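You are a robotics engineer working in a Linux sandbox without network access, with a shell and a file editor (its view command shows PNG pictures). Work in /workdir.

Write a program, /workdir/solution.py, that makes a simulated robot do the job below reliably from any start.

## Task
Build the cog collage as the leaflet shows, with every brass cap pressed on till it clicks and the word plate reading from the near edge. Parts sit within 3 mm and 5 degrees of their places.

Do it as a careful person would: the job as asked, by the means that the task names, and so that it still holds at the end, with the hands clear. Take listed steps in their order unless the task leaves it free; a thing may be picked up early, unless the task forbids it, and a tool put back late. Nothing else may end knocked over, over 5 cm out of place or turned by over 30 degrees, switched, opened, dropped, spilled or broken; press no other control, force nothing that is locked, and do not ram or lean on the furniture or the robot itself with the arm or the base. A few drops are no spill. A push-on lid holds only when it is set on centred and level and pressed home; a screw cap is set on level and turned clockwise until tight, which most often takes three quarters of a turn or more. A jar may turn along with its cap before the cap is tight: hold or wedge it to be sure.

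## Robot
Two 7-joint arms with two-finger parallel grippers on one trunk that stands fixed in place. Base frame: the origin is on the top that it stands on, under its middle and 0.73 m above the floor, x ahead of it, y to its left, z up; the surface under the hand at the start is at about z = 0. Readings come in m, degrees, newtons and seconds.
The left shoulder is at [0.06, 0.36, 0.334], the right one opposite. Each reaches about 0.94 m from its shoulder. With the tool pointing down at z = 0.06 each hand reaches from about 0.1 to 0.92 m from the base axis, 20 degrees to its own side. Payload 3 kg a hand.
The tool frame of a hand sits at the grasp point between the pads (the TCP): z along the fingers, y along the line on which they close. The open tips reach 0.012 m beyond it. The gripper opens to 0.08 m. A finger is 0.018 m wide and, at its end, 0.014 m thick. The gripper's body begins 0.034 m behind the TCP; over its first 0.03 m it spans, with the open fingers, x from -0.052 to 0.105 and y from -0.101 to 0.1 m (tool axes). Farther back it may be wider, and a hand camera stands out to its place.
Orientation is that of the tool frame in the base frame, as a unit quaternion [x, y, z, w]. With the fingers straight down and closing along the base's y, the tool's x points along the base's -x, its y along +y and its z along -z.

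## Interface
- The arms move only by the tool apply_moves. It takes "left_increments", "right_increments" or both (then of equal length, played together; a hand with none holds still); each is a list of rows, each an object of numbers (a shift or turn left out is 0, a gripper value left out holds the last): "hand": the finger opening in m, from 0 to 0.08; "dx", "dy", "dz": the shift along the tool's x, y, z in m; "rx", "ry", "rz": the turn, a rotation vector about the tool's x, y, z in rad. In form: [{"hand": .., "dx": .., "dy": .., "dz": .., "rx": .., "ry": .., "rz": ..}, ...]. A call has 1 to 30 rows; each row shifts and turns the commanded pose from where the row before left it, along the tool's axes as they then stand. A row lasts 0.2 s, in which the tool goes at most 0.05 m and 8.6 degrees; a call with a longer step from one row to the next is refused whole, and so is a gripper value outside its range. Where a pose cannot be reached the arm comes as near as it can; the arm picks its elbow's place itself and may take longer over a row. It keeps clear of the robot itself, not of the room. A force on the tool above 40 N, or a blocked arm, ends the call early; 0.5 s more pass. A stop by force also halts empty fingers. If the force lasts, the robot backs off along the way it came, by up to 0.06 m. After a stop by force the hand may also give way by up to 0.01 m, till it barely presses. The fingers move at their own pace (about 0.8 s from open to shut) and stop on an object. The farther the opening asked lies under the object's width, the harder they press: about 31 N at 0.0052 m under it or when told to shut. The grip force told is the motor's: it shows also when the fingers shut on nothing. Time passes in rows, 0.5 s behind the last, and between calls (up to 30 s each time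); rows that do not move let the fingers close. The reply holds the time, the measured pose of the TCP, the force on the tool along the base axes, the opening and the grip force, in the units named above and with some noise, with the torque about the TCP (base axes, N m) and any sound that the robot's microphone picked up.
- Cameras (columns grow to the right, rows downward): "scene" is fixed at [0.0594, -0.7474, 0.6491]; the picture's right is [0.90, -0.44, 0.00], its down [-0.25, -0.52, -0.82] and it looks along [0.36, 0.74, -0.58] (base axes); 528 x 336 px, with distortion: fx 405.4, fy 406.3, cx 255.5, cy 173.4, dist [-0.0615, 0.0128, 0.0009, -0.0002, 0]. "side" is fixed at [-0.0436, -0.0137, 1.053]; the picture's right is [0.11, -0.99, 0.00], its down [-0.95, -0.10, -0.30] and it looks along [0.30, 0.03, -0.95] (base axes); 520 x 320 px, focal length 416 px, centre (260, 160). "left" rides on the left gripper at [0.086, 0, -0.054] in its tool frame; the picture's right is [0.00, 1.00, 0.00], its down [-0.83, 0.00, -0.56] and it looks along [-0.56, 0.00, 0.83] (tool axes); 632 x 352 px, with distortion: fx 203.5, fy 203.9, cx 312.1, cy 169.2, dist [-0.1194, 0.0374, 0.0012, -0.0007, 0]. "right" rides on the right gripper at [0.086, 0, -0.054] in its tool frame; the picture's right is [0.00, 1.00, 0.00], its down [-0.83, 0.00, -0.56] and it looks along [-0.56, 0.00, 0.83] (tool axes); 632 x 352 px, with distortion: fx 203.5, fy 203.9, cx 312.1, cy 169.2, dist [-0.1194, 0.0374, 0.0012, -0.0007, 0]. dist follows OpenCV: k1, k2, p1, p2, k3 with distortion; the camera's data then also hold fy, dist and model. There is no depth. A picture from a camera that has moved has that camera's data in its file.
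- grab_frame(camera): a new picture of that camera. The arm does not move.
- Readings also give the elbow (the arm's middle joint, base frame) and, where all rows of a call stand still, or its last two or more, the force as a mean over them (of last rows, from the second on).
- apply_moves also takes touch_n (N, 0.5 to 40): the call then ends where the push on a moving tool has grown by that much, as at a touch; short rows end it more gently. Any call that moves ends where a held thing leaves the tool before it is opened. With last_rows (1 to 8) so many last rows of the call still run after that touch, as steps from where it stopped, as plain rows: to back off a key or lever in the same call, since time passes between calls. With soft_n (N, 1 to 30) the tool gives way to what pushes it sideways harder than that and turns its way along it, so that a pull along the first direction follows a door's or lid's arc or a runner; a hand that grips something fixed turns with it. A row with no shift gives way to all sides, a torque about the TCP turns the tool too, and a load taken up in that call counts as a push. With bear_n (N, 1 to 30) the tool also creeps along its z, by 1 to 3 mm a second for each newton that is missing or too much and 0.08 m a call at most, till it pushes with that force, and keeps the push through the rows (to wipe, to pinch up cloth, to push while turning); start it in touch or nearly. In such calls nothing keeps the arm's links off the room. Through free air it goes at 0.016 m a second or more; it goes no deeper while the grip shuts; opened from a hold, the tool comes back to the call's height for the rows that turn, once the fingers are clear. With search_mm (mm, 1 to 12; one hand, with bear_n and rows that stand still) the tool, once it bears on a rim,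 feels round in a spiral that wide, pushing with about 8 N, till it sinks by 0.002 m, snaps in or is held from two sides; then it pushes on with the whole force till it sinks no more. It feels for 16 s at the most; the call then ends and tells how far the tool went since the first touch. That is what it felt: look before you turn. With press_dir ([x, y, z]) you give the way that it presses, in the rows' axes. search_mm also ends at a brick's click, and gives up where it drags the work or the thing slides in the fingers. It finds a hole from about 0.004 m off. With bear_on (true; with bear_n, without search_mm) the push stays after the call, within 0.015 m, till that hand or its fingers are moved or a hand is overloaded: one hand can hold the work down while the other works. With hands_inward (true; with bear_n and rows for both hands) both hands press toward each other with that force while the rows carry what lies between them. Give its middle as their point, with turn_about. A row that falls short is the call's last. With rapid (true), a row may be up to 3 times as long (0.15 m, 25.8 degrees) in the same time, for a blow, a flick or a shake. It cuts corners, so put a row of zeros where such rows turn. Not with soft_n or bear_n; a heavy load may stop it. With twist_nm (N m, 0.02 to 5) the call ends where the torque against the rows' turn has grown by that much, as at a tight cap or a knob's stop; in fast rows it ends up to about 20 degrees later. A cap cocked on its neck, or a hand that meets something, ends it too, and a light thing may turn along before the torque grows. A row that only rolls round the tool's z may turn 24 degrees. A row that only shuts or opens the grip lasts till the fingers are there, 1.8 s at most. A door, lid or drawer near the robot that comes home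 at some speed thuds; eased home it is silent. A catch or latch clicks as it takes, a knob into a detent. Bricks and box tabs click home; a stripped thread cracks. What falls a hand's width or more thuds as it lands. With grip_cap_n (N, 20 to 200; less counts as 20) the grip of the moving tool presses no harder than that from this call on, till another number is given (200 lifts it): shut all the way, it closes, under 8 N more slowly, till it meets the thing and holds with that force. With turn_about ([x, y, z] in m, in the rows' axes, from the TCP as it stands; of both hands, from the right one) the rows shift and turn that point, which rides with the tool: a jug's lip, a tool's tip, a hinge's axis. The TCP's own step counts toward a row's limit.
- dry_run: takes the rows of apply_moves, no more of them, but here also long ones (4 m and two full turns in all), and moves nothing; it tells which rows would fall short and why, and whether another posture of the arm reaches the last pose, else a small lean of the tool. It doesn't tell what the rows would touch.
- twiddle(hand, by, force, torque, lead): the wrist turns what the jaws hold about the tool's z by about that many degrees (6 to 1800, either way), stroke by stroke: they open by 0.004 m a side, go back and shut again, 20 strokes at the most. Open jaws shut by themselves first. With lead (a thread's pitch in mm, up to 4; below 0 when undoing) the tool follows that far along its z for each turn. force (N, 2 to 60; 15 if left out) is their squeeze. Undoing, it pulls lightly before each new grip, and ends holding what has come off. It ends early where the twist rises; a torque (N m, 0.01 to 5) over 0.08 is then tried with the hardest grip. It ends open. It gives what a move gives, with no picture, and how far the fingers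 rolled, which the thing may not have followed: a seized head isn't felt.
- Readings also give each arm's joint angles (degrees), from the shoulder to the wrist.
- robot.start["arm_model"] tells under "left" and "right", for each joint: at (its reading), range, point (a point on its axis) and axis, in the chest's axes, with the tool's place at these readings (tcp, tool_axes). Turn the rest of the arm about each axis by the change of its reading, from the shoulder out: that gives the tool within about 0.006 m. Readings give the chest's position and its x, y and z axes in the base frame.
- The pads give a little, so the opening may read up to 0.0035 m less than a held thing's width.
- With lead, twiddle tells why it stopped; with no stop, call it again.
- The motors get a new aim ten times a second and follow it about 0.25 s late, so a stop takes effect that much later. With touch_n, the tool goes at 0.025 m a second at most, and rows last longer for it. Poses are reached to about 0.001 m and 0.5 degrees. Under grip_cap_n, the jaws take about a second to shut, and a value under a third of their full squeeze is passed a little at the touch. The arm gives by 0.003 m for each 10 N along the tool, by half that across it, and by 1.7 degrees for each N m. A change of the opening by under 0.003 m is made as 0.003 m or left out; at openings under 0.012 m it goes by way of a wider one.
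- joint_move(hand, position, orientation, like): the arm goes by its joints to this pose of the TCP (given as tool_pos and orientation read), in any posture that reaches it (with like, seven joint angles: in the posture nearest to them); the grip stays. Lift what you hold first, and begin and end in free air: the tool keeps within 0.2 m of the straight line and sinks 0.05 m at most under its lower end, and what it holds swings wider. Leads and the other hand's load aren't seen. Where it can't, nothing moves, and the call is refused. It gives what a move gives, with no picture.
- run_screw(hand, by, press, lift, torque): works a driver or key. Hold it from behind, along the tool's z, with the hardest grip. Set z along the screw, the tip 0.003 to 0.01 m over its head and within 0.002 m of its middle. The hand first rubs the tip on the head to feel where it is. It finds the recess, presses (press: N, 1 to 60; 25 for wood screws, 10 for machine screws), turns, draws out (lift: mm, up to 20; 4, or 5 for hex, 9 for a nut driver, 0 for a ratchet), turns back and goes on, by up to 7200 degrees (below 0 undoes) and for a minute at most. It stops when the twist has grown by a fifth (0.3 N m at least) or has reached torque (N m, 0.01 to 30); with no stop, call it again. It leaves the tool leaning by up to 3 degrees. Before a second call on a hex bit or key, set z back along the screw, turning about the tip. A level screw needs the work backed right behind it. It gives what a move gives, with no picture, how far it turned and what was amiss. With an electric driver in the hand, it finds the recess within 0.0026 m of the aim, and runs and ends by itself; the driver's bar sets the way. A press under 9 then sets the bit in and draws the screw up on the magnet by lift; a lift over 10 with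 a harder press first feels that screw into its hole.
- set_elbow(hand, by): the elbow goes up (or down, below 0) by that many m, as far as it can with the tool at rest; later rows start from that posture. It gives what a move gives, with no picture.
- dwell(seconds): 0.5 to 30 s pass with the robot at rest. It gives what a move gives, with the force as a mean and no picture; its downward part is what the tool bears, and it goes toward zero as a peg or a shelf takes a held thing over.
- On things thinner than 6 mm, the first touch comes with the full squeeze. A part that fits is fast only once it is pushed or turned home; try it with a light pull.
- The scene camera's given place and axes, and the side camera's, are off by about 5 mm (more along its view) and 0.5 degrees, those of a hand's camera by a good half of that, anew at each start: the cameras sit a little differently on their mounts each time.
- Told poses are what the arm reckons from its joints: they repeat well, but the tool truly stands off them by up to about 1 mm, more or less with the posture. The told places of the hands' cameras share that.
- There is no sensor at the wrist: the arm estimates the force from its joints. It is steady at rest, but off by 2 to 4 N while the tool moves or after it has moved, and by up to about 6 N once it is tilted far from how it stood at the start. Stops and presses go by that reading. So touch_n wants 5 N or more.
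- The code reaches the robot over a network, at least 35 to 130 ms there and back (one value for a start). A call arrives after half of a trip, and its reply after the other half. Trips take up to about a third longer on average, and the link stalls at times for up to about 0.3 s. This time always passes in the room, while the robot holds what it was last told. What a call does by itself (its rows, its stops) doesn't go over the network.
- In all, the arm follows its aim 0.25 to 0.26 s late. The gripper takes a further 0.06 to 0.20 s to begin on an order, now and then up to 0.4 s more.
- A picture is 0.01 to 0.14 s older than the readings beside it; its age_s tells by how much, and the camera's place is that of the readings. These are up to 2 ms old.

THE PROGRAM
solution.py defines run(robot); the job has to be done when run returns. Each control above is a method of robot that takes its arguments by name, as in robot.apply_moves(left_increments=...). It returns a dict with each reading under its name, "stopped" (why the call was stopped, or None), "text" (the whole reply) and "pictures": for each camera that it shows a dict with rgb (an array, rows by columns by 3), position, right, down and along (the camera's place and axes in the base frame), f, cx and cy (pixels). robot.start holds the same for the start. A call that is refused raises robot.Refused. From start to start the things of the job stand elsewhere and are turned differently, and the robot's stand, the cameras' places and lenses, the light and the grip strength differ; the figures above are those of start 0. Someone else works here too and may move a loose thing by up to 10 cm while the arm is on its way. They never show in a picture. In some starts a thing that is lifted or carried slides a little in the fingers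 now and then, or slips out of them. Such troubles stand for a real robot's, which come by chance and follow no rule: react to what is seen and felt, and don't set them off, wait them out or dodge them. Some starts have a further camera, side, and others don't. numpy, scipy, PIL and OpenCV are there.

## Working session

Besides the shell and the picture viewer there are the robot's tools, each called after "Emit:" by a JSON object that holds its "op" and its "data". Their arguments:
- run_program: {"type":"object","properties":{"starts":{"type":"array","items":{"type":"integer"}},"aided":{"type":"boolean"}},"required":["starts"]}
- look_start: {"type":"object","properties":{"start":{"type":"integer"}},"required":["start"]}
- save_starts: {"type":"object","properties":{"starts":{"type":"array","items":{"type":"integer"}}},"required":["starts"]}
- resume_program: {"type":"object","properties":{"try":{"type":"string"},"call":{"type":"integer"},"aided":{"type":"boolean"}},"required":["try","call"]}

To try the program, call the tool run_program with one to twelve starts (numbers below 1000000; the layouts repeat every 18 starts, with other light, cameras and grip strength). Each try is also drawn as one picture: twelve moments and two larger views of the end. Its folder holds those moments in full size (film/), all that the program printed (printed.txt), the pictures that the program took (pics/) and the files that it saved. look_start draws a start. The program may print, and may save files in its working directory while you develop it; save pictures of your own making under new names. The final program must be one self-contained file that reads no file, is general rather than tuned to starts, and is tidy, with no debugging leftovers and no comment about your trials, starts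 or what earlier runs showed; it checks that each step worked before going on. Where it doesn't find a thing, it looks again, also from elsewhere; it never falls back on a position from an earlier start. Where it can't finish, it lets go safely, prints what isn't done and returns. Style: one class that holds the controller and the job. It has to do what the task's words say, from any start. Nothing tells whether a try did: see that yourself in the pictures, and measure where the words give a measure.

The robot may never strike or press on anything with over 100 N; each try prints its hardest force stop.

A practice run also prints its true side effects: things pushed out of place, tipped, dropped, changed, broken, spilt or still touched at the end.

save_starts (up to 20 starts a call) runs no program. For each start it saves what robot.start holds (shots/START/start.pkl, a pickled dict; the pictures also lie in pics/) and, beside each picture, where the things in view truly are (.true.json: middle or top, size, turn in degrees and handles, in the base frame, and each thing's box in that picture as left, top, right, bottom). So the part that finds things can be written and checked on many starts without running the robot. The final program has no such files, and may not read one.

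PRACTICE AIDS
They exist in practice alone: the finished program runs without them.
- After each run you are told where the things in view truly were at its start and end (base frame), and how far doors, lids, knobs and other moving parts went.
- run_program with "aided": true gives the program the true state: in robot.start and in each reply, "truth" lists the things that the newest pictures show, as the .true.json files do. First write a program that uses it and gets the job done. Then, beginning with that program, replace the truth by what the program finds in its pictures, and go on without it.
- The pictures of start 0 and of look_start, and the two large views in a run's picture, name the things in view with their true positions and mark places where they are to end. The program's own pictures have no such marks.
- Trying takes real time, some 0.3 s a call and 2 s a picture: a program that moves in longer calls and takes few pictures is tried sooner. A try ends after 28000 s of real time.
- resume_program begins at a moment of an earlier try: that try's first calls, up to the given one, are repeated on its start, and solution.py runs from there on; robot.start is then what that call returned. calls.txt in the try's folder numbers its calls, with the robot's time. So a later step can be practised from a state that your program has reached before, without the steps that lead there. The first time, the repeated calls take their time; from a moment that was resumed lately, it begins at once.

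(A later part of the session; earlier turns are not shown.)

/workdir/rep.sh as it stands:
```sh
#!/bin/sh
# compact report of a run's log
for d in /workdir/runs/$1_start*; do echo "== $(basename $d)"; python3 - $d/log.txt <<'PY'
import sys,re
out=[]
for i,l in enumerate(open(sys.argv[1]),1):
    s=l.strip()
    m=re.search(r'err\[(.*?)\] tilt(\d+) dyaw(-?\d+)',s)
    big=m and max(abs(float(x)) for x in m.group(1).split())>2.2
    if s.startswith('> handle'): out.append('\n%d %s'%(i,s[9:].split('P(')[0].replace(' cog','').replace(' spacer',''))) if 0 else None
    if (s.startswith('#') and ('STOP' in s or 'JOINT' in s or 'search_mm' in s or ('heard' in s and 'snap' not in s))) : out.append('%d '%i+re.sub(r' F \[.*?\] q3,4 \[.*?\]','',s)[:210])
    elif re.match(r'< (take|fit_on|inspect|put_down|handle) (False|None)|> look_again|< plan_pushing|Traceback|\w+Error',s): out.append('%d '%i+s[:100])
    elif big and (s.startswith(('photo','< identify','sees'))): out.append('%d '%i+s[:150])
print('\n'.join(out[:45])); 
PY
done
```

Emit:
{"op": "run_program", "data": {"starts": [19,20,21,27,33,34], "aided": true}}

```text
start 19: the program ran to its end; ended at 2059 s after 1209 calls; force stops 0; side effects: none; picture: runs/018_start19/film.png
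truly, at the start (base frame, m): brown cog middle [0.41, -0.125, 0.018], turned -90.0 degrees; black cog middle [0.255, 0.347, 0.018], turned 15.0 degrees; blue cog middle [0.347, 0.379, 0.018], turned 121.0 degrees; teal cog middle [0.223, -0.112, 0.018], turned -57.0 degrees; short cog spacer middle [0.492, 0.059, 0.016], turned -78.0 degrees; gold cog middle [0.436, 0.307, 0.018], turned -137.0 degrees; short cog spacer middle [0.436, -0.005, 0.016], turned 18.0 degrees; red cog middle [0.362, -0.246, 0.018], turned -180.0 degrees; tall cog spacer middle [0.477, -0.152, 0.021], turned 160.0 degrees; black word plate middle [0.477, 0.187, 0.016], turned 105.0 degrees; brass post cap middle [0.171, 0.456, 0.007], turned -16.0 degrees; brass post cap middle [0.251, 0.422, 0.018], turned 22.0 degrees; brass post cap middle [0.311, 0.486, 0.018], turned 3.0 degrees; brass post cap middle [0.384, -0.19, 0.018], turned 5.0 degrees; brass post cap middle [0.423, -0.297, 0.018], turned 25.0 degrees; brass post cap middle [0.455, -0.29, 0.018], turned 92.0 degrees
truly, at the end (base frame, m): brown cog middle [0.331, 0.162, 0.03], turned -90.0 degrees; black cog middle [0.339, 0.052, 0.03], turned -18.0 degrees; blue cog middle [0.293, 0.006, 0.03], turned 55.0 degrees; teal cog middle [0.354, 0.104, 0.04], turned -90.0 degrees; gold cog middle [0.357, 0.006, 0.04], turned -163.0 degrees; red cog middle [0.308, 0.108, 0.05], turned -90.0 degrees; tall cog spacer middle [0.308, 0.108, 0.033], turned -173.0 degrees; black word plate middle [0.251, 0.112, 0.028], turned -90.0 degrees; brass post cap middle [0.308, 0.108, 0.065], turned -92.0 degrees; brass post cap middle [0.332, 0.162, 0.045], turned -70.0 degrees; brass post cap middle [0.354, 0.104, 0.055], turned -57.0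 degrees; brass post cap middle [0.358, 0.006, 0.055], turned 35.0 degrees; brass post cap middle [0.34, 0.052, 0.045], turned 69.0 degrees; brass post cap middle [0.294, 0.006, 0.045], turned 139.0 degrees; teal t-shirt middle [0.158, -0.588, 0.022], its own corners (two of the hem, then the upper outer ends) [[0.106, -0.595, 0.005], [0.125, -0.586, 0.002], [0.195, -0.645, 0.001], [0.073, -0.51, 0.001]], the middle of its top edge [0.205, -0.543, 0.002], 23% lying open
real 2082s cpu 282s sim 2059s calls 1209 pics 280

start 20: the program ran to its end; ended at 1152 s after 724 calls; force stops 0; side effects: none; picture: runs/018_start20/film.png
truly, at the start (base frame, m): brown cog middle [0.407, -0.296, 0.018], turned 170.0 degrees; black cog middle [0.166, 0.105, 0.013], turned 27.0 degrees; blue cog middle [0.33, 0.172, 0.018], turned 164.0 degrees; teal cog middle [0.242, -0.339, 0.018], turned -72.0 degrees; short cog spacer middle [0.494, 0.03, 0.016], turned 172.0 degrees; gold cog middle [0.375, 0.069, 0.018], turned -54.0 degrees; short cog spacer middle [0.418, -0.221, 0.016], turned -173.0 degrees; red cog middle [0.309, -0.445, 0.018], turned 114.0 degrees; tall cog spacer middle [0.48, -0.382, 0.021], turned -92.0 degrees; black word plate middle [0.455, -0.04, 0.016], turned -86.0 degrees; brass post cap middle [0.156, 0.279, 0.007], turned -37.0 degrees; brass post cap middle [0.176, 0.196, 0.007], turned 150.0 degrees; brass post cap middle [0.305, 0.25, 0.018], turned -90.0 degrees; brass post cap middle [0.44, -0.402, 0.018], turned 34.0 degrees; brass post cap middle [0.43, -0.494, 0.018], turned 88.0 degrees; brass post cap middle [0.485, -0.454, 0.018], turned 151.0 degrees
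truly, at the end (base frame, m): brown cog middle [0.332, -0.038, 0.03], turned -146.0 degrees; black cog middle [0.34, -0.148, 0.03], turned 75.0 degrees; blue cog middle [0.295, -0.195, 0.03], turned 114.0 degrees; teal cog middle [0.354, -0.096, 0.04], turned 0.0 degrees; gold cog middle [0.359, -0.195, 0.04], turned -64.0 degrees; red cog middle [0.309, -0.092, 0.05], turned -89.0 degrees; tall cog spacer middle [0.309, -0.092, 0.033], turned -88.0 degrees; black word plate middle [0.252, -0.088, 0.028], turned -90.0 degrees; brass post cap middle [0.332, -0.038, 0.045], turned -58.0 degrees; brass post cap middle [0.308, -0.092, 0.065], turned 131.0 degrees; brass post cap middle [0.354, -0.096, 0.055], turned -120.0 degrees; brass post cap middle [0.34, -0.148, 0.045], turned 84.0 degrees; brass post cap middle [0.294, -0.194, 0.045], turned 90.0 degrees; brass post cap middle [0.358, -0.194, 0.055], turned -166.0 degrees; teal t-shirt middle [0.158, -0.788, 0.022], its own corners (two of the hem, then the upper outer ends) [[0.106, -0.795, 0.005], [0.125, -0.786, 0.002], [0.195, -0.845, 0.001], [0.073, -0.71, 0.001]], the middle of its top edge [0.206, -0.743, 0.002], 23% lying open
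real 1105s cpu 139s sim 1152s calls 724 pics 158

start 21: the program ran to its end; ended at 1129 s after 705 calls; force stops 0; side effects: none; picture: runs/018_start21/film.png
truly, at the start (base frame, m): brown cog middle [0.41, -0.225, 0.018], turned -90.0 degrees; black cog middle [0.212, 0.18, 0.018], turned 12.0 degrees; blue cog middle [0.435, 0.269, 0.018], turned -147.0 degrees; teal cog middle [0.215, -0.278, 0.018], turned -90.0 degrees; short cog spacer middle [0.424, -0.025, 0.016], turned -10.0 degrees; gold cog middle [0.432, 0.163, 0.018], turned -95.0 degrees; short cog spacer middle [0.429, -0.099, 0.016], turned -11.0 degrees; red cog middle [0.32, -0.315, 0.018], turned -5.0 degrees; tall cog spacer middle [0.376, -0.305, 0.021], turned 64.0 degrees; black word plate middle [0.455, 0.06, 0.016], turned -86.0 degrees; brass post cap middle [0.186, 0.342, 0.007], turned 180.0 degrees; brass post cap middle [0.215, 0.3, 0.018], turned 134.0 degrees; brass post cap middle [0.328, 0.37, 0.018], turned -73.0 degrees; brass post cap middle [0.41, -0.32, 0.018], turned -90.0 degrees; brass post cap middle [0.368, -0.381, 0.018], turned -149.0 degrees; brass post cap middle [0.486, -0.312, 0.018], turned -22.0 degrees
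truly, at the end (base frame, m): brown cog middle [0.331, 0.062, 0.03], turned -30.0 degrees; black cog middle [0.339, -0.048, 0.03], turned -18.0 degrees; blue cog middle [0.294, -0.094, 0.03], turned 149.0 degrees; teal cog middle [0.353, 0.004, 0.04], turned -90.0 degrees; short cog spacer middle [0.354, 0.004, 0.028], turned -70.0 degrees; gold cog middle [0.358, -0.094, 0.04], turned -116.0 degrees; short cog spacer middle [0.358, -0.094, 0.028], turned -11.0 degrees; red cog middle [0.308, 0.008, 0.05], turned 90.0 degrees; tall cog spacer middle [0.308, 0.007, 0.033], turned 110.0 degrees; black word plate middle [0.252, 0.011, 0.028], turned -90.0 degrees; brass post cap middle [0.354, 0.004, 0.055], turned 136.0 degrees; brass post cap middle [0.332, 0.062, 0.045], turned 111.0 degrees; brass post cap middle [0.308, 0.008, 0.065], turned -133.0 degrees; brass post cap middle [0.358, -0.094, 0.055], turned -60.0 degrees; brass post cap middle [0.34, -0.048, 0.045], turned -104.0 degrees; brass post cap middle [0.294, -0.094, 0.045], turned 24.0 degrees
real 1047s cpu 132s sim 1129s calls 705 pics 157

start 27: the program ran to its end; ended at 1294 s after 800 calls; force stops 0; side effects: none; picture: runs/018_start27/film.png
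truly, at the start (base frame, m): brown cog middle [0.41, -0.225, 0.018], turned -90.0 degrees; black cog middle [0.222, 0.202, 0.018], turned 72.0 degrees; blue cog middle [0.36, 0.282, 0.018], turned 43.0 degrees; teal cog middle [0.212, -0.23, 0.018], turned 108.0 degrees; short cog spacer middle [0.455, -0.022, 0.016], turned 127.0 degrees; gold cog middle [0.437, 0.263, 0.018], turned -17.0 degrees; short cog spacer middle [0.478, 0.132, 0.016], turned -144.0 degrees; red cog middle [0.32, -0.315, 0.018], turned -5.0 degrees; tall cog spacer middle [0.494, -0.303, 0.021], turned -28.0 degrees; black word plate middle [0.455, 0.06, 0.016], turned -86.0 degrees; brass post cap middle [0.271, 0.425, 0.008], turned -19.0 degrees; brass post cap middle [0.182, 0.296, 0.007], turned -67.0 degrees; brass post cap middle [0.343, 0.344, 0.018], turned -152.0 degrees; brass post cap middle [0.394, -0.309, 0.018], turned -30.0 degrees; brass post cap middle [0.41, -0.37, 0.018], turned -90.0 degrees; brass post cap middle [0.496, -0.389, 0.018], turned 76.0 degrees
truly, at the end (base frame, m): brown cog middle [0.332, 0.061, 0.03], turned -29.0 degrees; black cog middle [0.34, -0.048, 0.03], turned 54.0 degrees; blue cog middle [0.294, -0.095, 0.03], turned 0.0 degrees; teal cog middle [0.354, 0.004, 0.04], turned 90.0 degrees; short cog spacer middle [0.358, -0.095, 0.028], turned 97.0 degrees; gold cog middle [0.358, -0.094, 0.04], turned -65.0 degrees; short cog spacer middle [0.354, 0.003, 0.028], turned 147.0 degrees; red cog middle [0.308, 0.008, 0.05], turned 90.0 degrees; tall cog spacer middle [0.309, 0.008, 0.033], turned 16.0 degrees; black word plate middle [0.252, 0.012, 0.028], turned -90.0 degrees; brass post cap middle [0.332, 0.062, 0.045], turned -22.0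 degrees; brass post cap middle [0.308, 0.008, 0.065], turned -97.0 degrees; brass post cap middle [0.354, 0.004, 0.055], turned 163.0 degrees; brass post cap middle [0.358, -0.094, 0.055], turned 0.0 degrees; brass post cap middle [0.294, -0.094, 0.045], turned -45.0 degrees; brass post cap middle [0.34, -0.048, 0.045], turned 120.0 degrees
real 1170s cpu 160s sim 1294s calls 800 pics 176

start 33: the program ran to its end; ended at 1416 s after 855 calls; force stops 0; side effects: none; picture: runs/018_start33/film.png
truly, at the start (base frame, m): brown cog middle [0.403, -0.205, 0.018], turned -38.0 degrees; black cog middle [0.216, 0.177, 0.018], turned 34.0 degrees; blue cog middle [0.395, 0.29, 0.018], turned -56.0 degrees; teal cog middle [0.235, -0.263, 0.018], turned -61.0 degrees; short cog spacer middle [0.424, -0.104, 0.016], turned 167.0 degrees; gold cog middle [0.407, 0.16, 0.018], turned -126.0 degrees; short cog spacer middle [0.492, -0.017, 0.016], turned -131.0 degrees; red cog middle [0.343, -0.351, 0.018], turned 57.0 degrees; tall cog spacer middle [0.526, -0.279, 0.008], turned -102.0 degrees; black word plate middle [0.455, 0.06, 0.016], turned -86.0 degrees; brass post cap middle [0.233, 0.348, 0.018], turned -99.0 degrees; brass post cap middle [0.173, 0.29, 0.007], turned -43.0 degrees; brass post cap middle [0.353, 0.344, 0.018], turned -16.0 degrees; brass post cap middle [0.44, -0.335, 0.018], turned 95.0 degrees; brass post cap middle [0.41, -0.37, 0.018], turned -90.0 degrees; brass post cap middle [0.465, -0.403, 0.018], turned -15.0 degrees
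truly, at the end (base frame, m): brown cog middle [0.333, 0.062, 0.03], turned -29.0 degrees; black cog middle [0.34, -0.048, 0.03], turned 52.0 degrees; blue cog middle [0.295, -0.094, 0.03], turned -120.0 degrees; teal cog middle [0.354, 0.004, 0.04], turned 0.0 degrees; gold cog middle [0.358, -0.095, 0.04], turned -142.0 degrees; short cog spacer middle [0.355, 0.003, 0.028], turned -124.0 degrees; red cog middle [0.308, 0.008, 0.05], turned 90.0 degrees; tall cog spacer middle [0.309, 0.008, 0.033], turned -68.0 degrees; black word plate middle [0.252, 0.012, 0.028], turned -90.0 degrees; brass post cap middle [0.308, 0.008, 0.065], turned -146.0 degrees; brass post cap middle [0.333, 0.062, 0.045], turned -35.0 degrees; brass post cap middle [0.354, 0.004, 0.055], turned -61.0 degrees; brass post cap middle [0.358, -0.094, 0.055], turned 141.0 degrees; brass post cap middle [0.294, -0.094, 0.045], turned -45.0 degrees; brass post cap middle [0.34, -0.048, 0.045], turned 45.0 degrees; teal t-shirt middle [0.157, -0.688, 0.022], its own corners (two of the hem, then the upper outer ends) [[0.106, -0.695, 0.005], [0.125, -0.686, 0.002], [0.195, -0.745, 0.001], [0.073, -0.61, 0.001]], the middle of its top edge [0.205, -0.644, 0.002], 23% lying open
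real 1277s cpu 181s sim 1416s calls 855 pics 194

start 34: the program ran to its end; ended at 1145 s after 724 calls; force stops 0; side effects: none; picture: runs/018_start34/film.png
truly, at the start (base frame, m): brown cog middle [0.41, -0.225, 0.018], turned -90.0 degrees; black cog middle [0.28, 0.231, 0.018], turned 134.0 degrees; blue cog middle [0.422, 0.265, 0.018], turned 105.0 degrees; teal cog middle [0.298, -0.186, 0.018], turned 86.0 degrees; short cog spacer middle [0.492, 0.228, 0.016], turned 156.0 degrees; gold cog middle [0.4, 0.195, 0.018], turned -22.0 degrees; short cog spacer middle [0.436, -0.086, 0.016], turned -67.0 degrees; red cog middle [0.32, -0.315, 0.018], turned -5.0 degrees; tall cog spacer middle [0.433, -0.405, 0.021], turned -85.0 degrees; black word plate middle [0.455, 0.06, 0.016], turned -86.0 degrees; brass post cap middle [0.239, 0.437, 0.007], turned 94.0 degrees; brass post cap middle [0.201, 0.304, 0.018], turned 167.0 degrees; brass post cap middle [0.37, 0.376, 0.018], turned -52.0 degrees; brass post cap middle [0.386, -0.302, 0.018], turned 54.0 degrees; brass post cap middle [0.346, -0.405, 0.018], turned 143.0 degrees; brass post cap middle [0.49, -0.435, 0.007], turned -148.0 degrees
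truly, at the end (base frame, m): brown cog middle [0.333, 0.062, 0.03], turned -30.0 degrees; black cog middle [0.34, -0.048, 0.03], turned 126.0 degrees; blue cog middle [0.295, -0.094, 0.03], turned 59.0 degrees; teal cog middle [0.354, 0.003, 0.04], turned 90.0 degrees; gold cog middle [0.359, -0.094, 0.04], turned -65.0 degrees; red cog middle [0.308, 0.008, 0.05], turned 89.0 degrees; tall cog spacer middle [0.308, 0.007, 0.033], turned -38.0 degrees; black word plate middle [0.253, 0.012, 0.028], turned -90.0 degrees; brass post cap middle [0.309, 0.008, 0.065], turned 27.0 degrees; brass post cap middle [0.355, 0.004, 0.055], turned 130.0 degrees; brass post cap middle [0.333, 0.062, 0.045], turned -68.0 degrees; brass post cap middle [0.341, -0.048, 0.045], turned 100.0 degrees; brass post cap middle [0.359, -0.094, 0.055], turned -172.0 degrees; brass post cap middle [0.295, -0.094, 0.045], turned 69.0 degrees; teal t-shirt middle [0.157, -0.688, 0.022], its own corners (two of the hem, then the upper outer ends) [[0.106, -0.695, 0.005], [0.125, -0.686, 0.002], [0.195, -0.745, 0.001], [0.073, -0.61, 0.001]], the middle of its top edge [0.205, -0.644, 0.002], 23% lying open
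real 1080s cpu 155s sim 1145s calls 724 pics 160
```

```bash
cd /workdir; ls; cp -r src /tmp/src_018; wc -l src/*.py; ./rep.sh 018 2>&1 | head -100
```

```text
base.py
base2.py
cal.pkl
cal0.py
cal1.py
cal2.py
cal_7_left.pkl
cal_7_right.pkl
cal_8_left.pkl
cal_8_right.pkl
col.pkl
data.py
dump.py
ed.py
exp1.py
exp2.py
exp3.py
exp4.py
exp5.py
exp6.py
exp7.py
exp8.py
exp9.py
kin.py
mk.sh
mont.py
o1.txt
o2.txt
off.py
pics
prof
rep.sh
rep2.py
runs
shots
solution.py
src
start0
t1.py
t10.py
t11.py
t12.py
t13.py
t14.py
t15.py
t16.py
t17.py
t18.py
t19.py
t2.py
t20.py
t21.py
t3.py
t4.py
t5.py
t6.py
t7.py
t8.py
t9.py
truth.py
v
   16 src/a_head.py
  136 src/b_geom.py
  185 src/c_kit.py
   45 src/d_init.py
  359 src/e_see.py
  230 src/f_plan.py
   74 src/g_move.py
  297 src/h_job.py
  113 src/z_dev.py
 1455 total
== 018_start19
120 < put_down None  6.3s
331 < identify short spacerP(357.2 15.0 32.2|yaw-57 tilt79) s0.24 l0.1 e[0.41 0.2  0.26] TRUE short err[-0.8  8.   4.2] tilt0 dyaw-0 1.8s
333 < identify short spacerP(356.5 15.8 33.4|yaw-132 tilt77) s0.28 l0.11 e[0.48 0.22 0.28] TRUE short err[-1.5  8.8  5.4] tilt0 dyaw-0 1.1s
335 < identify short spacerP(357.3 15.1 32.3|yaw-60 tilt78) s0.28 l0.11 e[0.51 0.2  0.26] TRUE short err[-0.7  8.1  4.3] tilt0 dyaw-0 0.9s
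352 < identify short spacerP(359.6 15.7 29.0|yaw111 tilt79) s0.19 l0.15 e[0.19 0.29 0.25] TRUE short err[1.6 8.7 1. ] tilt0 dyaw-0 1.7s
354 < identify short spacerP(357.9 15.1 31.7|yaw-57 tilt78) s0.27 l0.08 e[0.41 0.24 0.3 ] TRUE short err[-0.1  8.1  3.7] tilt0 dyaw-0 0.9s
357 < inspect False  11.0s
358 < handle False  11.0s
359 > look_again 0.4200
415 #258 r 5 {'bear_n': 8, 'search_mm': 4} T(357.7 4.6 50.8|15 -0 -1) o14.8 t 415.3 sank ['the right tool went since the first touch: [-0.0007, -0.0018, 0.0]']
418 #261 r 5 {'bear_n': 8, 'search_mm': 7} T(357.5 4.8 50.6|15 -1 -1) o14.8 t 424.4 sank ['the right tool went since the first touch: [-0.0003, -0.0014, -0.0001]']
419 < fit_on False  50.2s
426 < put_down None  8.1s
455 #286 r 5 {'bear_n': 8, 'search_mm': 4} T(358.0 5.2 46.8|116 -1 -1) o14.8 t 463.1 sank ['the right tool went since the first touch: [-0.0004, -0.0007, -0.0002]']
459 #290 r 5 {'bear_n': 8, 'search_mm': 7} T(357.8 5.1 46.9|115 -1 -0) o14.8 t 473.0 sank ['the right tool went since the first touch: [-0.0007, -0.0014, 0.0002]']
460 < fit_on False  48.6s
467 < put_down None  9.1s
495 #314 r 5 {'bear_n': 8, 'search_mm': 4} T(358.4 4.7 46.6|108 -1 -1) o15.2 t 512.5 sank ['the right tool went since the first touch: [-0.0003, -0.0009, -0.0005]']
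499 #318 r 5 {'bear_n': 8, 'search_mm': 7} T(358.2 4.8 46.1|108 -1 -1) o15.2 t 523.6 sank ['the right tool went since the first touch: [-0.0004, -0.0009, -0.0001]']
500 < fit_on False  49.8s
507 < put_down None  12.3s
535 #342 r 5 {'bear_n': 8, 'search_mm': 4} T(358.8 5.0 46.6|114 0 1) o14.8 t 563.9 sank ['the right tool went since the first touch: [0.0009, -0.0012, -0.0005]']
538 #345 r 5 {'bear_n': 8, 'search_mm': 7} T(358.2 4.8 46.8|114 0 1) o14.8 t 572.9 sank ['the right tool went since the first touch: [-0.0001, -0.0016, -0.0001]']
539 < fit_on False  55.6s
546 < put_down None  12.2s
575 #370 r 5 {'bear_n': 8, 'search_mm': 4} T(358.2 4.7 49.8|0 -0 -1) o14.4 t 610.6 sank ['the right tool went since the first touch: [-0.0003, -0.0016, -0.0001]']
578 #373 r 5 {'bear_n': 8, 'search_mm': 7} T(358.7 4.9 49.6|0 -0 -0) o14.4 t 619.6 sank ['the right tool went since the first touch: [0.0002, -0.0017, 0.0002]']
579 < fit_on False  52.5s
586 < put_down None  9.7s
615 #398 r 5 {'bear_n': 8, 'search_mm': 4} T(357.9 4.7 47.0|114 -1 0) o14.8 t 657.9 sank ['the right tool went since the first touch: [-0.0003, -0.0012, 0.0]']
618 #401 r 5 {'bear_n': 8, 'search_mm': 7} T(356.6 6.0 46.5|114 -0 1) o14.8 t 669.1 sank ['the right tool went since the first touch: [-0.0015, -0.0004, -0.0001]']
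619 < fit_on False  48.5s
626 < put_down None  16.7s
655 #426 r 5 {'bear_n': 8, 'search_mm': 4} T(357.9 4.6 47.2|112 -0 -0) o14.8 t 708.0 sank ['the right tool went since the first touch: [-0.0002, -0.0014, 0.0001]']
658 #429 r 5 {'bear_n': 8, 'search_mm': 7} T(356.8 5.7 46.8|111 0 -0) o14.8 t 718.5 sank ['the right tool went since the first touch: [-0.0014, -0.0003, -0.0002]']
659 < fit_on False  49.5s
661 #430 r 6  T(327.9 -105.5 58.4|111 0 0) o0.0 t 720.7 STOP stopped in row 6 (right hand): the held thing left the tool; the commanded pose is now the measured one
664 < put_down None  5.8s
736 < identify short spacerP(360.9 104.3 31.0|yaw-157 tilt90) s0.03 l0.03 e[ 0.05 -0.21  0.24] TRUE short err[ 6.9 -0.7  3. ] tilt0 dyaw0 1.0s
738 < identify short spacerP(444.7 123.2 16.0|yaw0 tilt0) s0.0 l0.0 e[0. 0. 0.] TRUE short err[ 90.7  18.2 -12. ] tilt0 dyaw0 1.1s
740 < identify short spacerP(352.6 108.4 31.0|yaw-132 tilt90) s-0.02 l-0.02 e[ 0.02  0.03 -0.09] TRUE short err[-1.4  3.4  3. ] tilt0 dyaw0 1.0s
782 #509 r 5 {'bear_n': 8, 'search_mm': 4} T(307.3 107.3 41.6|114 0 2) o14.8 t 848.9 sank ['the right tool went since the first touch: [-0.0001, -0.0014, -0.0002]']
800 < identify tall spacerP(315.0 96.9 31.0|yaw-161 tilt90) s0.03 l0.03 e[ 0.05  0.05 -0.03] TRUE tall err[  7.  -10.1  -2. ] tilt0 dyaw-0 1.5s
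826 < identify tall spacerP(280.1 25.8 33.0|yaw0 tilt0) s0.0 l0.0 e[0. 0. 0.] TRUE short err[-76.9  19.8   5. ] tilt0 dyaw-0 1.5s
828 < identify tall spacerP(312.8 -63.0 21.0|yaw0 tilt0) s0.0 l0.0 e[0. 0. 0.] TRUE short err[-44.2 -69.   -7. ] tilt0 dyaw-0 1.4s
== 018_start20
285 #190 l 5 {'bear_n': 8, 'search_mm': 4} T(354.2 -95.5 39.9|-61 3 2) o14.5 t 312.8 sank ['the left tool went since the first touch: [-0.0015, 0.0002, -0.0016]']
301 < identify short spacerP(345.3 -97.8 30.7|yaw175 tilt90) s0.03 l0.0 e[-0.13 -0.07  0.29] TRUE short err[-7.7 -1.8  2.7] tilt0 dyaw0 1.5s
363 < identify short spacerP(249.3 -149.2 27.7|yaw0 tilt0) s0.0 l0.0 e[0. 0. 0.] TRUE short err[-104.7  -53.2   -0.3] tilt0 dyaw-0 1.6s
418 < identify tall spacerP(308.8 -92.7 30.7|yaw-61 tilt90) s0.21 l0.02 e[0.15 0.33 0.14] TRUE tall err[-0.2 -0.7 -2.3] tilt0 dyaw0 2.5s
464 < put_down None  5.8s
813 < put_down None  10.7s
887 < put_down None  7.7s
992 < plan_pushing [T(479.0 -37.6 24.7|4 0 0) T(456.0 -39.3 24.7|4 0 0) T(435.5 -40.8 24.7|-86 0 -0)]  3
1033 < put_down None  6.6s
== 018_start21
295 < identify short spacerP(355.7 -88.9 29.9|yaw-53 tilt45) s0.16 l0.01 e[0.21 0.13 0.37] TRUE short err[-3.3  5.1  1.9] tilt0 dyaw0 1.9s
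297 < identify short spacerP(359.1 -18.5 31.9|yaw159 tilt90) s0.0 l0.0 e[0. 0. 0.] TRUE short err[-64.9   6.5  15.9] tilt0 dyaw0 1.4s
299 < identify short spacerP(238.2 -104.1 28.9|yaw0 tilt0) s0.0 l0.0 e[0. 0. 0.] TRUE short err[-120.8  -10.1    0.9] tilt0 dyaw0 0.9s
353 < identify short spacerP(349.7 5.7 29.1|yaw19 tilt72) s0.03 l0.03 e[0.24 0.12 0.18] TRUE short err[-5.3  0.7  1.1] tilt0 dyaw-0 1.7s
357 < identify short spacerP(353.0 6.8 31.9|yaw-143 tilt90) s0.07 l0.07 e[-0.13  0.17  0.18] TRUE short err[-2.   1.8  3.9] tilt0 dyaw-0 1.7s
395 #256 r 5 {'bear_n': 8, 'search_mm': 4} T(309.0 8.3 39.6|75 10 0) o14.9 t 414.6 sank ['the right tool went since the first touch: [-0.0005, -0.0012, 0.0]']
453 < put_down None  7.6s
658 #431 JOINT [-38.8, -19.9, 1.5, 141.7, 0.3, 58.1, -2.6]
751 #500 JOINT [-39.0, -19.9, 1.5, 141.8, 0.6, 58.0, -2.9]
790 < put_down None  6.6s
910 < put_down None  7.6s
969 < plan_pushing [T(478.8 62.6 25.9|4 0 0) T(459.9 61.2 25.9|4 0 0) T(439.4 59.7 25.9|-86 0 -0)]  2.5s
1010 < put_down None  6.8s
== 018_start27
120 < put_down None  5.7s
218 < identify blue cogP(293.9 -95.4 27.3|yaw-0 tilt7) s0.79 l0.79 e[0.87 0.92 0.74] TRUE blue err[-0.1 -0.4 -2.7] tilt0 dyaw-0 0.7s
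240 < identify brown cogP(405.7 -202.7 17.1|yaw-60 tilt0) s0.08 l0.08 e[0.07 0.08] TRUE brown err[-53.3  41.3  -0.9] tilt0 dyaw27 0.5s
241 < inspect False  7.2s
242 < handle False  15.1s
243 > look_again 0.3800
371 < identify short spacerP(354.5 -89.4 28.7|yaw-11 tilt44) s0.19 l0.02 e[0.11 0.27 0.35] TRUE short err[-3.5  4.6  0.7] tilt0 dyaw0 1.4s
373 < identify short spacerP(356.9 -85.2 29.7|yaw-35 tilt79) s0.2 l0.01 e[0.43 0.05 0.27] TRUE short err[-1.1  8.8  1.7] tilt0 dyaw-0 1.6s
375 < identify short spacerP(251.2 -96.8 27.1|yaw0 tilt0) s0.0 l0.0 e[0. 0. 0.] TRUE short err[-106.8   -2.8   -0.9] tilt0 dyaw-0 1.5s
430 < identify tall spacerP(309.8 6.3 30.1|yaw128 tilt90) s0.28 l0.14 e[0.13 0.45 0.27] TRUE tall err[ 0.8 -1.7 -2.9] tilt0 dyaw0 1.7s
490 < identify short spacerP(351.4 4.1 30.1|yaw-51 tilt90) s0.06 l0.05 e[-0.16  0.16  0.18] TRUE short err[-3.6  0.1  2.1] tilt0 dyaw-0 1.0s
588 < put_down None  6.4s
788 #514 JOINT [-38.9, -19.9, 1.3, 141.7, 0.7, 58.2, -3.1]
868 < take False  9.1s
878 < identify capP(270.4 426.3 7.7|yaw53 tilt65) s0.69 l0.12 e[0.74 0.75] TRUE brass err[ 0.4  2.3 -0.3] tilt128 dyaw0 0.8s
905 < put_down None  13.6s
938 < put_down None  12.8s
1015 < put_down None  8.4s
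1121 < plan_pushing [T(478.3 61.9 24.1|4 0 0) T(455.4 60.2 24.1|4 0 0) T(434.9 58.8 24.1|-86 0 -0)]  3.1s
1162 < put_down None  6.5s
1205 < identify word plateP(251.7 14.9 26.6|yaw90 tilt0) s0.57 l0.29 e[0.54 0.58 0.58] TRUE black err[-0.3  2.9 -1.4] tilt0 dyaw-180 6.3s
== 018_start33
157 sees blue cog -0.11 TRUE blue err[ 47.9 -11.1  -0. ] tilt0 dyaw0
159 < take False  4.1s
169 < identify blue cogP(383.8 284.7 18.0|yaw-156 tilt0) s0.0 l0.0 e[0. 0.] TRUE blue err[ 77.8 -26.3  -0. ] tilt0 dyaw-9 0.5s
170 < inspect False  6.4s
171 < handle False  6.4s
172 > look_again 0.3500
364 < identify short spacerP(356.6 -84.2 31.0|yaw36 tilt90) s0.32 l0.18 e[0.58 0.16 0.23] TRUE short err[-1.4  9.8  3. ] tilt0 dyaw-0 1.4s
```

```bash
cd /workdir; ls runs | tail -12; ls runs/018_start19 | head; sed -n 290,430p runs/018_start19/printed.txt | cut -c1-220
```

```text
013_start5
014_start5
015_start5
016_start5
017_start13
017_start5
018_start19
018_start20
018_start21
018_start27
018_start33
018_start34
calls.txt
dump.pkl
film
film.png
log.txt
pics
printed.txt
solution.py
```

```bash
cd /workdir; cat src/h_job.py
```

```text
    # ---------------------------------------------------------------- looking

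    def view_from(self, place, relief=None):
        """Goes to a tool pose, opens the fingers there and takes a picture."""
        if not self.travel(place, relief):
            self.failed.append(place)
        if self.opening() < 0.078 and overlap(self.relief().loose, self.tool(self.hand), hand_points(0.08)) < 0:
            self.grip(0.08)
        return self.photo()

    def sweep(self, reach):
        """Pictures from above of the working hand's half of the table."""
        side = SIDE[self.hand]
        return [self.view_from(pose([reach + 0.02 * (y > 0.4), y * side, 0.3], orient(-90 * side, 34)))
                for y in (0.5, 0.32, 0.14)]

    def study_board(self, rough, overview):
        """Calibrates the working hand's camera on the board and finds the posts; True if that worked."""
        side = SIDE[self.hand]
        views = []
        for x, y, yaw, pitch, distance in ((0, 0, 170, 0, 0.2), (0.03, 0.04, 110, 10, 0.16), (0, -0.04, 50, 0, 0.2),
                                           (-0.02, -0.05, 0, 30, 0.18), (-0.02, 0.05, 0, 30, 0.18), (0, 0, -60, 0, 0.2)):
            place = aimed(rough[:3, 3] + [x, y * side, 0], orient(-yaw * side, pitch), distance)
            if np.isfinite(self.strain(place[None])[0]) and self.travel(place):
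                views.append(self.photo())
        views += [view for view in overview if view.hand == self.hand][1:]
        board = self.calibrate(views, rough)
        board = board if board is None else self.find_posts(views, board)
        if board is None:
            return False
        self.board[self.hand] = board
        for view in overview:
            view.camera = view.told @ self.mount[view.hand]
        return True

    def get_bearings(self):
        """Finds the board, the mat and the loose parts; True if the board was found."""
        self.hand = "right"
        for reach in (0.38, 0.42, 0.35):
            views = []
            for hand in SIDE:
                self.work_with(hand)
                views += self.sweep(reach)
            self.frame = self.find_board(views)
            if self.frame is None:
                continue
            self.mat = self.find_mat(views)
            self.map_terrain()
            rough, found = self.frame, []
            for view in views:
                self.balance(view)
            for hand in ("right", "left"):
                self.work_with(hand)
                found.append(self.study_board(rough, views))
            if all(found):
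                self.frame = between(*self.board.values(), count=2)[0]
                self.mat = self.find_mat(views)
                self.map_terrain()
                self.loose = self.spot_parts(views)
                return True
        return False

    def look_again(self, reach):
        """Finds the loose parts anew, with both hands."""
        views = []
        for hand in sorted(SIDE, key=lambda hand: hand != self.hand):
            self.work_with(hand)
            views += self.sweep(reach)
        self.loose = self.spot_parts(views)

    def watch(self):
        """Pictures of the board from the same three places each time."""
        return [self.view_from(aimed(self.frame[:3, 3] + [0, y * SIDE[self.hand], 0], orient(0, pitch), 0.18, up=14))
                for y, pitch in ((0.07, 30), (0, 2), (-0.07, 30))]

    def find_on_board(self, kind):
        """The part that has come to lie on the board since this hand last watched it, or None."""
        if self.hand not in self.before:
            return None
        views = self.watch()
        for view, before in zip(views, self.before[self.hand]):
            view.colour -= lighting(view.colour - before.colour)
            view.before = before
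        return self.spot_fallen(kind, views)

    def look_at(self, target, earlier):
        """A close picture of a point from another side than the earlier ones, or None."""
        yaw, pitch, distance, right, up = np.array(list(product(
            np.arange(0, 360, 15), (-15, -4, 10, 22, 34, 46), (0.14, 0.17, 0.21), (0, -28, 28), (0, 22)))).T
        places = aimed(target, orient(yaw, pitch), distance, right, up)
        sights = unit(target - (places @ CAMERA)[:, :3, 3])
        cost = np.abs(pitch + 4) / 15 + distance / 0.03 + (np.abs(right) + up) / 20
        for view in earlier:
            cost += 8 * ramp(sights @ unit(target - view.told[:3, 3]), 0.45, 1.0) ** 2
        relief = self.relief()
        relief.tight = np.maximum(relief.loose, relief.wide - 0.01)
        relief.loose = np.maximum(relief.loose, relief.wide)
        option = self.choose(places[:, None], cost + 9 * (sights[:, 2] > -0.6), [0.08], relief)
        return option if option is None else self.view_from(option[0], relief)

    def on_board(self, part):
        return self.ground(part.pose[None, :3, 3])[0] > self.frame[2, 3] - MM

    def inspect(self, part):
        """Measures a loose part from close by; False if it isn't there, None if this hand can't see it."""
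        if part.fallen or self.on_board(part):
            found = self.find_on_board(part.kind)
            if found:
                part.pose, part.fallen = found.pose, True
            if part.fallen:
                return bool(found)
        views, found = [], None
        while len(views) < 4 and not (found and found.lead > 0.15):
            view = self.look_at(part.pose[:3, 3], views)
            if view is None:
                break
            views.append(view)
            if len(views) > 1:
                found = self.identify(part, views)
                seated = any(np.linalg.norm((self.seat_pose(seat) - found.pose)[:3, 3]) < 6 * MM for seat in self.seats(True))
                if found.each.min() < 0.3 or seated:
                    return False
                part.kind, part.pose = found.kind, found.pose
        return found and True

    def sees(self, kind, place):
        """Whether a new picture shows such a part at this pose."""
        return self.scorer(kind, [self.photo()], place[:3, 3])(place[None])[0, 0] > 0.3

    # ---------------------------------------------------------------- handling

    def holding(self):
        """Whether the opening suits the held part and is what it was when the fingers closed."""
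        kind, opening = self.held.kind, self.opening()
        least = 2 * min(kind.radius, kind.half) if kind.shape == "peg" else kind.width
        return least - 3.5 * MM < opening < kind.width + 2 * MM and abs(opening - self.held.width) < 2 * MM

    def above(self, goal):
        return self.tool(self.hand)[2, 3] - goal[2, 3]

    def descend(self, goal):
        """Lowers the tool gently until it touches; returns how far above goal it ended."""
        self.follow([goal], 3 * MM, touch_n=6)
        return self.above(goal)

    def take(self, part, pick):
        """Grips a part and lifts it; True if it came along."""
        near = self.near(pick)
        if self.travel(self.eased(shifted(pick, UP * 0.045))) and (part.fallen or self.sees(part.kind, part.pose)):
            self.grip(opening_for(part, pick))
            if self.follow([near], touch_n=8) and self.settle(near) and self.descend(pick) < 2.5 * MM:
                if self.state["stopped"]:
                    self.follow([shifted(self.aim[self.hand], UP * MM)])
                self.grip(0)
                self.held = Record(kind=part.kind, pose=gripped(part, self.tool(self.hand)), width=self.opening())
                if self.holding() and self.follow([near], 0.015) and self.holding():
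                    self.loose = [other for other in self.loose if other is not part]
                    return True
        self.failed.append(pick)
        self.let_go()
        return False

    def let_go(self):
        """Opens the fingers a little and draws them up."""
        if self.held:
            self.grip(max(self.opening() + 6 * MM, self.held.kind.width))
            self.held = None
        self.settle(shifted(self.tool(self.hand), UP * LIFT), 2 * MM)

    def put_down(self, goal=None):
        """Sets down what the fingers hold on a free part of the mat, and notes where to look for it."""
        relief, held = self.relief(), self.held
        if goal is None:
            place = self.aim[self.hand] @ held.pose
            foot = [*place[:2, 3], carry(place, held.kind.solid)[:, 2].min()]
            goal = shifted(self.aim[self.hand], self.free_spot(place[:3, 3], relief) - foot)
        if self.opening() > 5 * MM and self.travel(shifted(goal, UP * 0.015), relief):
            self.descend(shifted(goal, -UP * MM))
        lost = self.opening() < 5 * MM
        self.loose.append(loose_part(held.kind, self.tool(self.hand) @ held.pose, 1.0 + lost, self.hand, lost))
        self.let_go()

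    def fit_on(self, seat, put):
        """Lowers the held part over its post, feeling for it if need be; True if it went on."""
        put = shifted(put, self.seat_pose(seat)[:3, 3] - (put @ self.held.pose)[:3, 3])
        over = shifted(put, UP * (POSTS[seat.posts[0]][2] - seat.level + 5 * MM))
        self.snapped = False
        if not self.travel(over):
            return False
        for width in (4, 7):
            if not (self.settle(over) and self.holding()):
                return False
            self.descend(shifted(put, -UP * MM))
            if seat.kind is CAP:
                self.bear(12)
                if not self.snapped and self.above(put) > 4 * MM:
                    self.bear(12, search_mm=width)
                for force in (20, 28):
                    if not self.snapped and self.above(put) < 4 * MM:
                        self.bear(force)
            elif self.above(put) > 2 * MM:
                self.bear(8, search_mm=width)
            if self.snapped or self.above(put) < 4 * MM:
                return self.snapped or self.holding()
        return False

    def confirm(self, seat):
        """Counts a seat as filled, unless its part is seen to lie off it; a cap's click is proof enough."""
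        found = None if self.snapped else self.find_on_board(seat.kind)
        if found:
            error = np.linalg.inv(self.seat_pose(seat)) @ found.pose
            raised = seat.kind.shape != "peg" and (np.linalg.norm(error[2, :2]) > 0.2 or error[2, 3] > 3.5 * MM)
            if raised or np.linalg.norm(error[:2, 3]) > (9 if seat.kind.shape == "peg" else 4) * MM:
                self.loose.append(loose_part(seat.kind, found.pose, 2.0, self.hand, True))
                return
        seat.done = True
        self.before = {}

    def push(self, part, start, end):
        self.grip(part.kind.radius)
        if self.travel(shifted(start, UP * 0.025)) and self.descend(start) < 2.5 * MM:
            self.follow([end], touch_n=12)
            way = self.tool(self.hand)[:3, 3] - start[:3, 3]
            part.pose = shifted(part.pose, way - 3 * MM * unit(way))
            self.follow([shifted(self.aim[self.hand], -3 * MM * unit(way))])
        self.let_go()

    def handle(self, part, step):
        """Fits a part, or makes it easier to take; False if the parts have to be looked for again."""
        if self.hand not in self.before and not any(other.fallen for other in self.loose):
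            self.before[self.hand] = self.watch()
        found = self.inspect(part)
        if found is False:
            self.doubts += [] if part.fallen else [part]
            return False
        seats = [seat for seat in step if seat.kind is part.kind and not seat.done]
        seat = max(seats, key=lambda seat: SIDE[self.hand] * self.seat_pose(seat)[1, 3])
        relief = self.relief(without=part)
        certain = found and not (part.fallen and part.kind.shape == "peg")
        middle = part.pose[:3, 3]
        awkward = found and (part.pose[2, 2] < 0.99 or np.linalg.norm(self.free_spot(middle, relief) - middle) > 0.025)
        if certain and (plan := self.plan_fitting(part, seat, relief)) is not None:
            if not self.take(part, plan[0]):
                return True
            if self.fit_on(seat, plan[1]):
                self.let_go()
                self.confirm(seat)
            else:
                self.put_down()
        elif awkward and (plan := self.plan_shifting(part, relief)) is not None:
            if self.take(part, plan[0]):
                self.put_down(plan[1])
        elif awkward and (plan := self.plan_pushing(part, relief)) is not None:
            self.push(part, *plan[:2])
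        else:
            part.score -= 0.4
            part.hand, part.fallen = OTHER[self.hand], False
        return True

    # ---------------------------------------------------------------- the job

    def nearer_hand(self, part):
        return part.hand or ("left" if part.pose[1, 3] > self.frame[1, 3] else "right")

    def do_step(self, step):
        """Fills the seats of one of the leaflet's steps; True if all are filled."""
        for attempt in range(10 + 5 * len(step)):
            families = [seat.kind.family for seat in step if not seat.done]
            if not families:
                break
            parts = [part for part in self.loose if part.kind.family in families]
            if parts:
                part = max(parts, key=lambda part: part.score + 0.3 * (self.nearer_hand(part) == self.hand))
                self.work_with(self.nearer_hand(part))
            if not parts or not self.handle(part, step):
                self.look_again((0.38, 0.42, 0.35)[attempt % 3])
        return all(seat.done for seat in step)

    def run(self):
        try:
            if self.get_bearings():
                all(self.do_step(step) for step in self.steps)
        except (self.robot.Refused, ValueError, np.linalg.LinAlgError, cv2.error) as error:
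            print(f"Stopped early: {error}")
        with suppress(self.robot.Refused):
            if self.held:
                self.put_down()
            self.park()
        for seat in self.seats(False):
            print(f"Not done: the {seat.kind.name} is not fitted (post: {', '.join(seat.posts)}).")


def run(robot):
    with warnings.catch_warnings():
        warnings.simplefilter("ignore", RuntimeWarning)
        CogCollage(robot).run()
```

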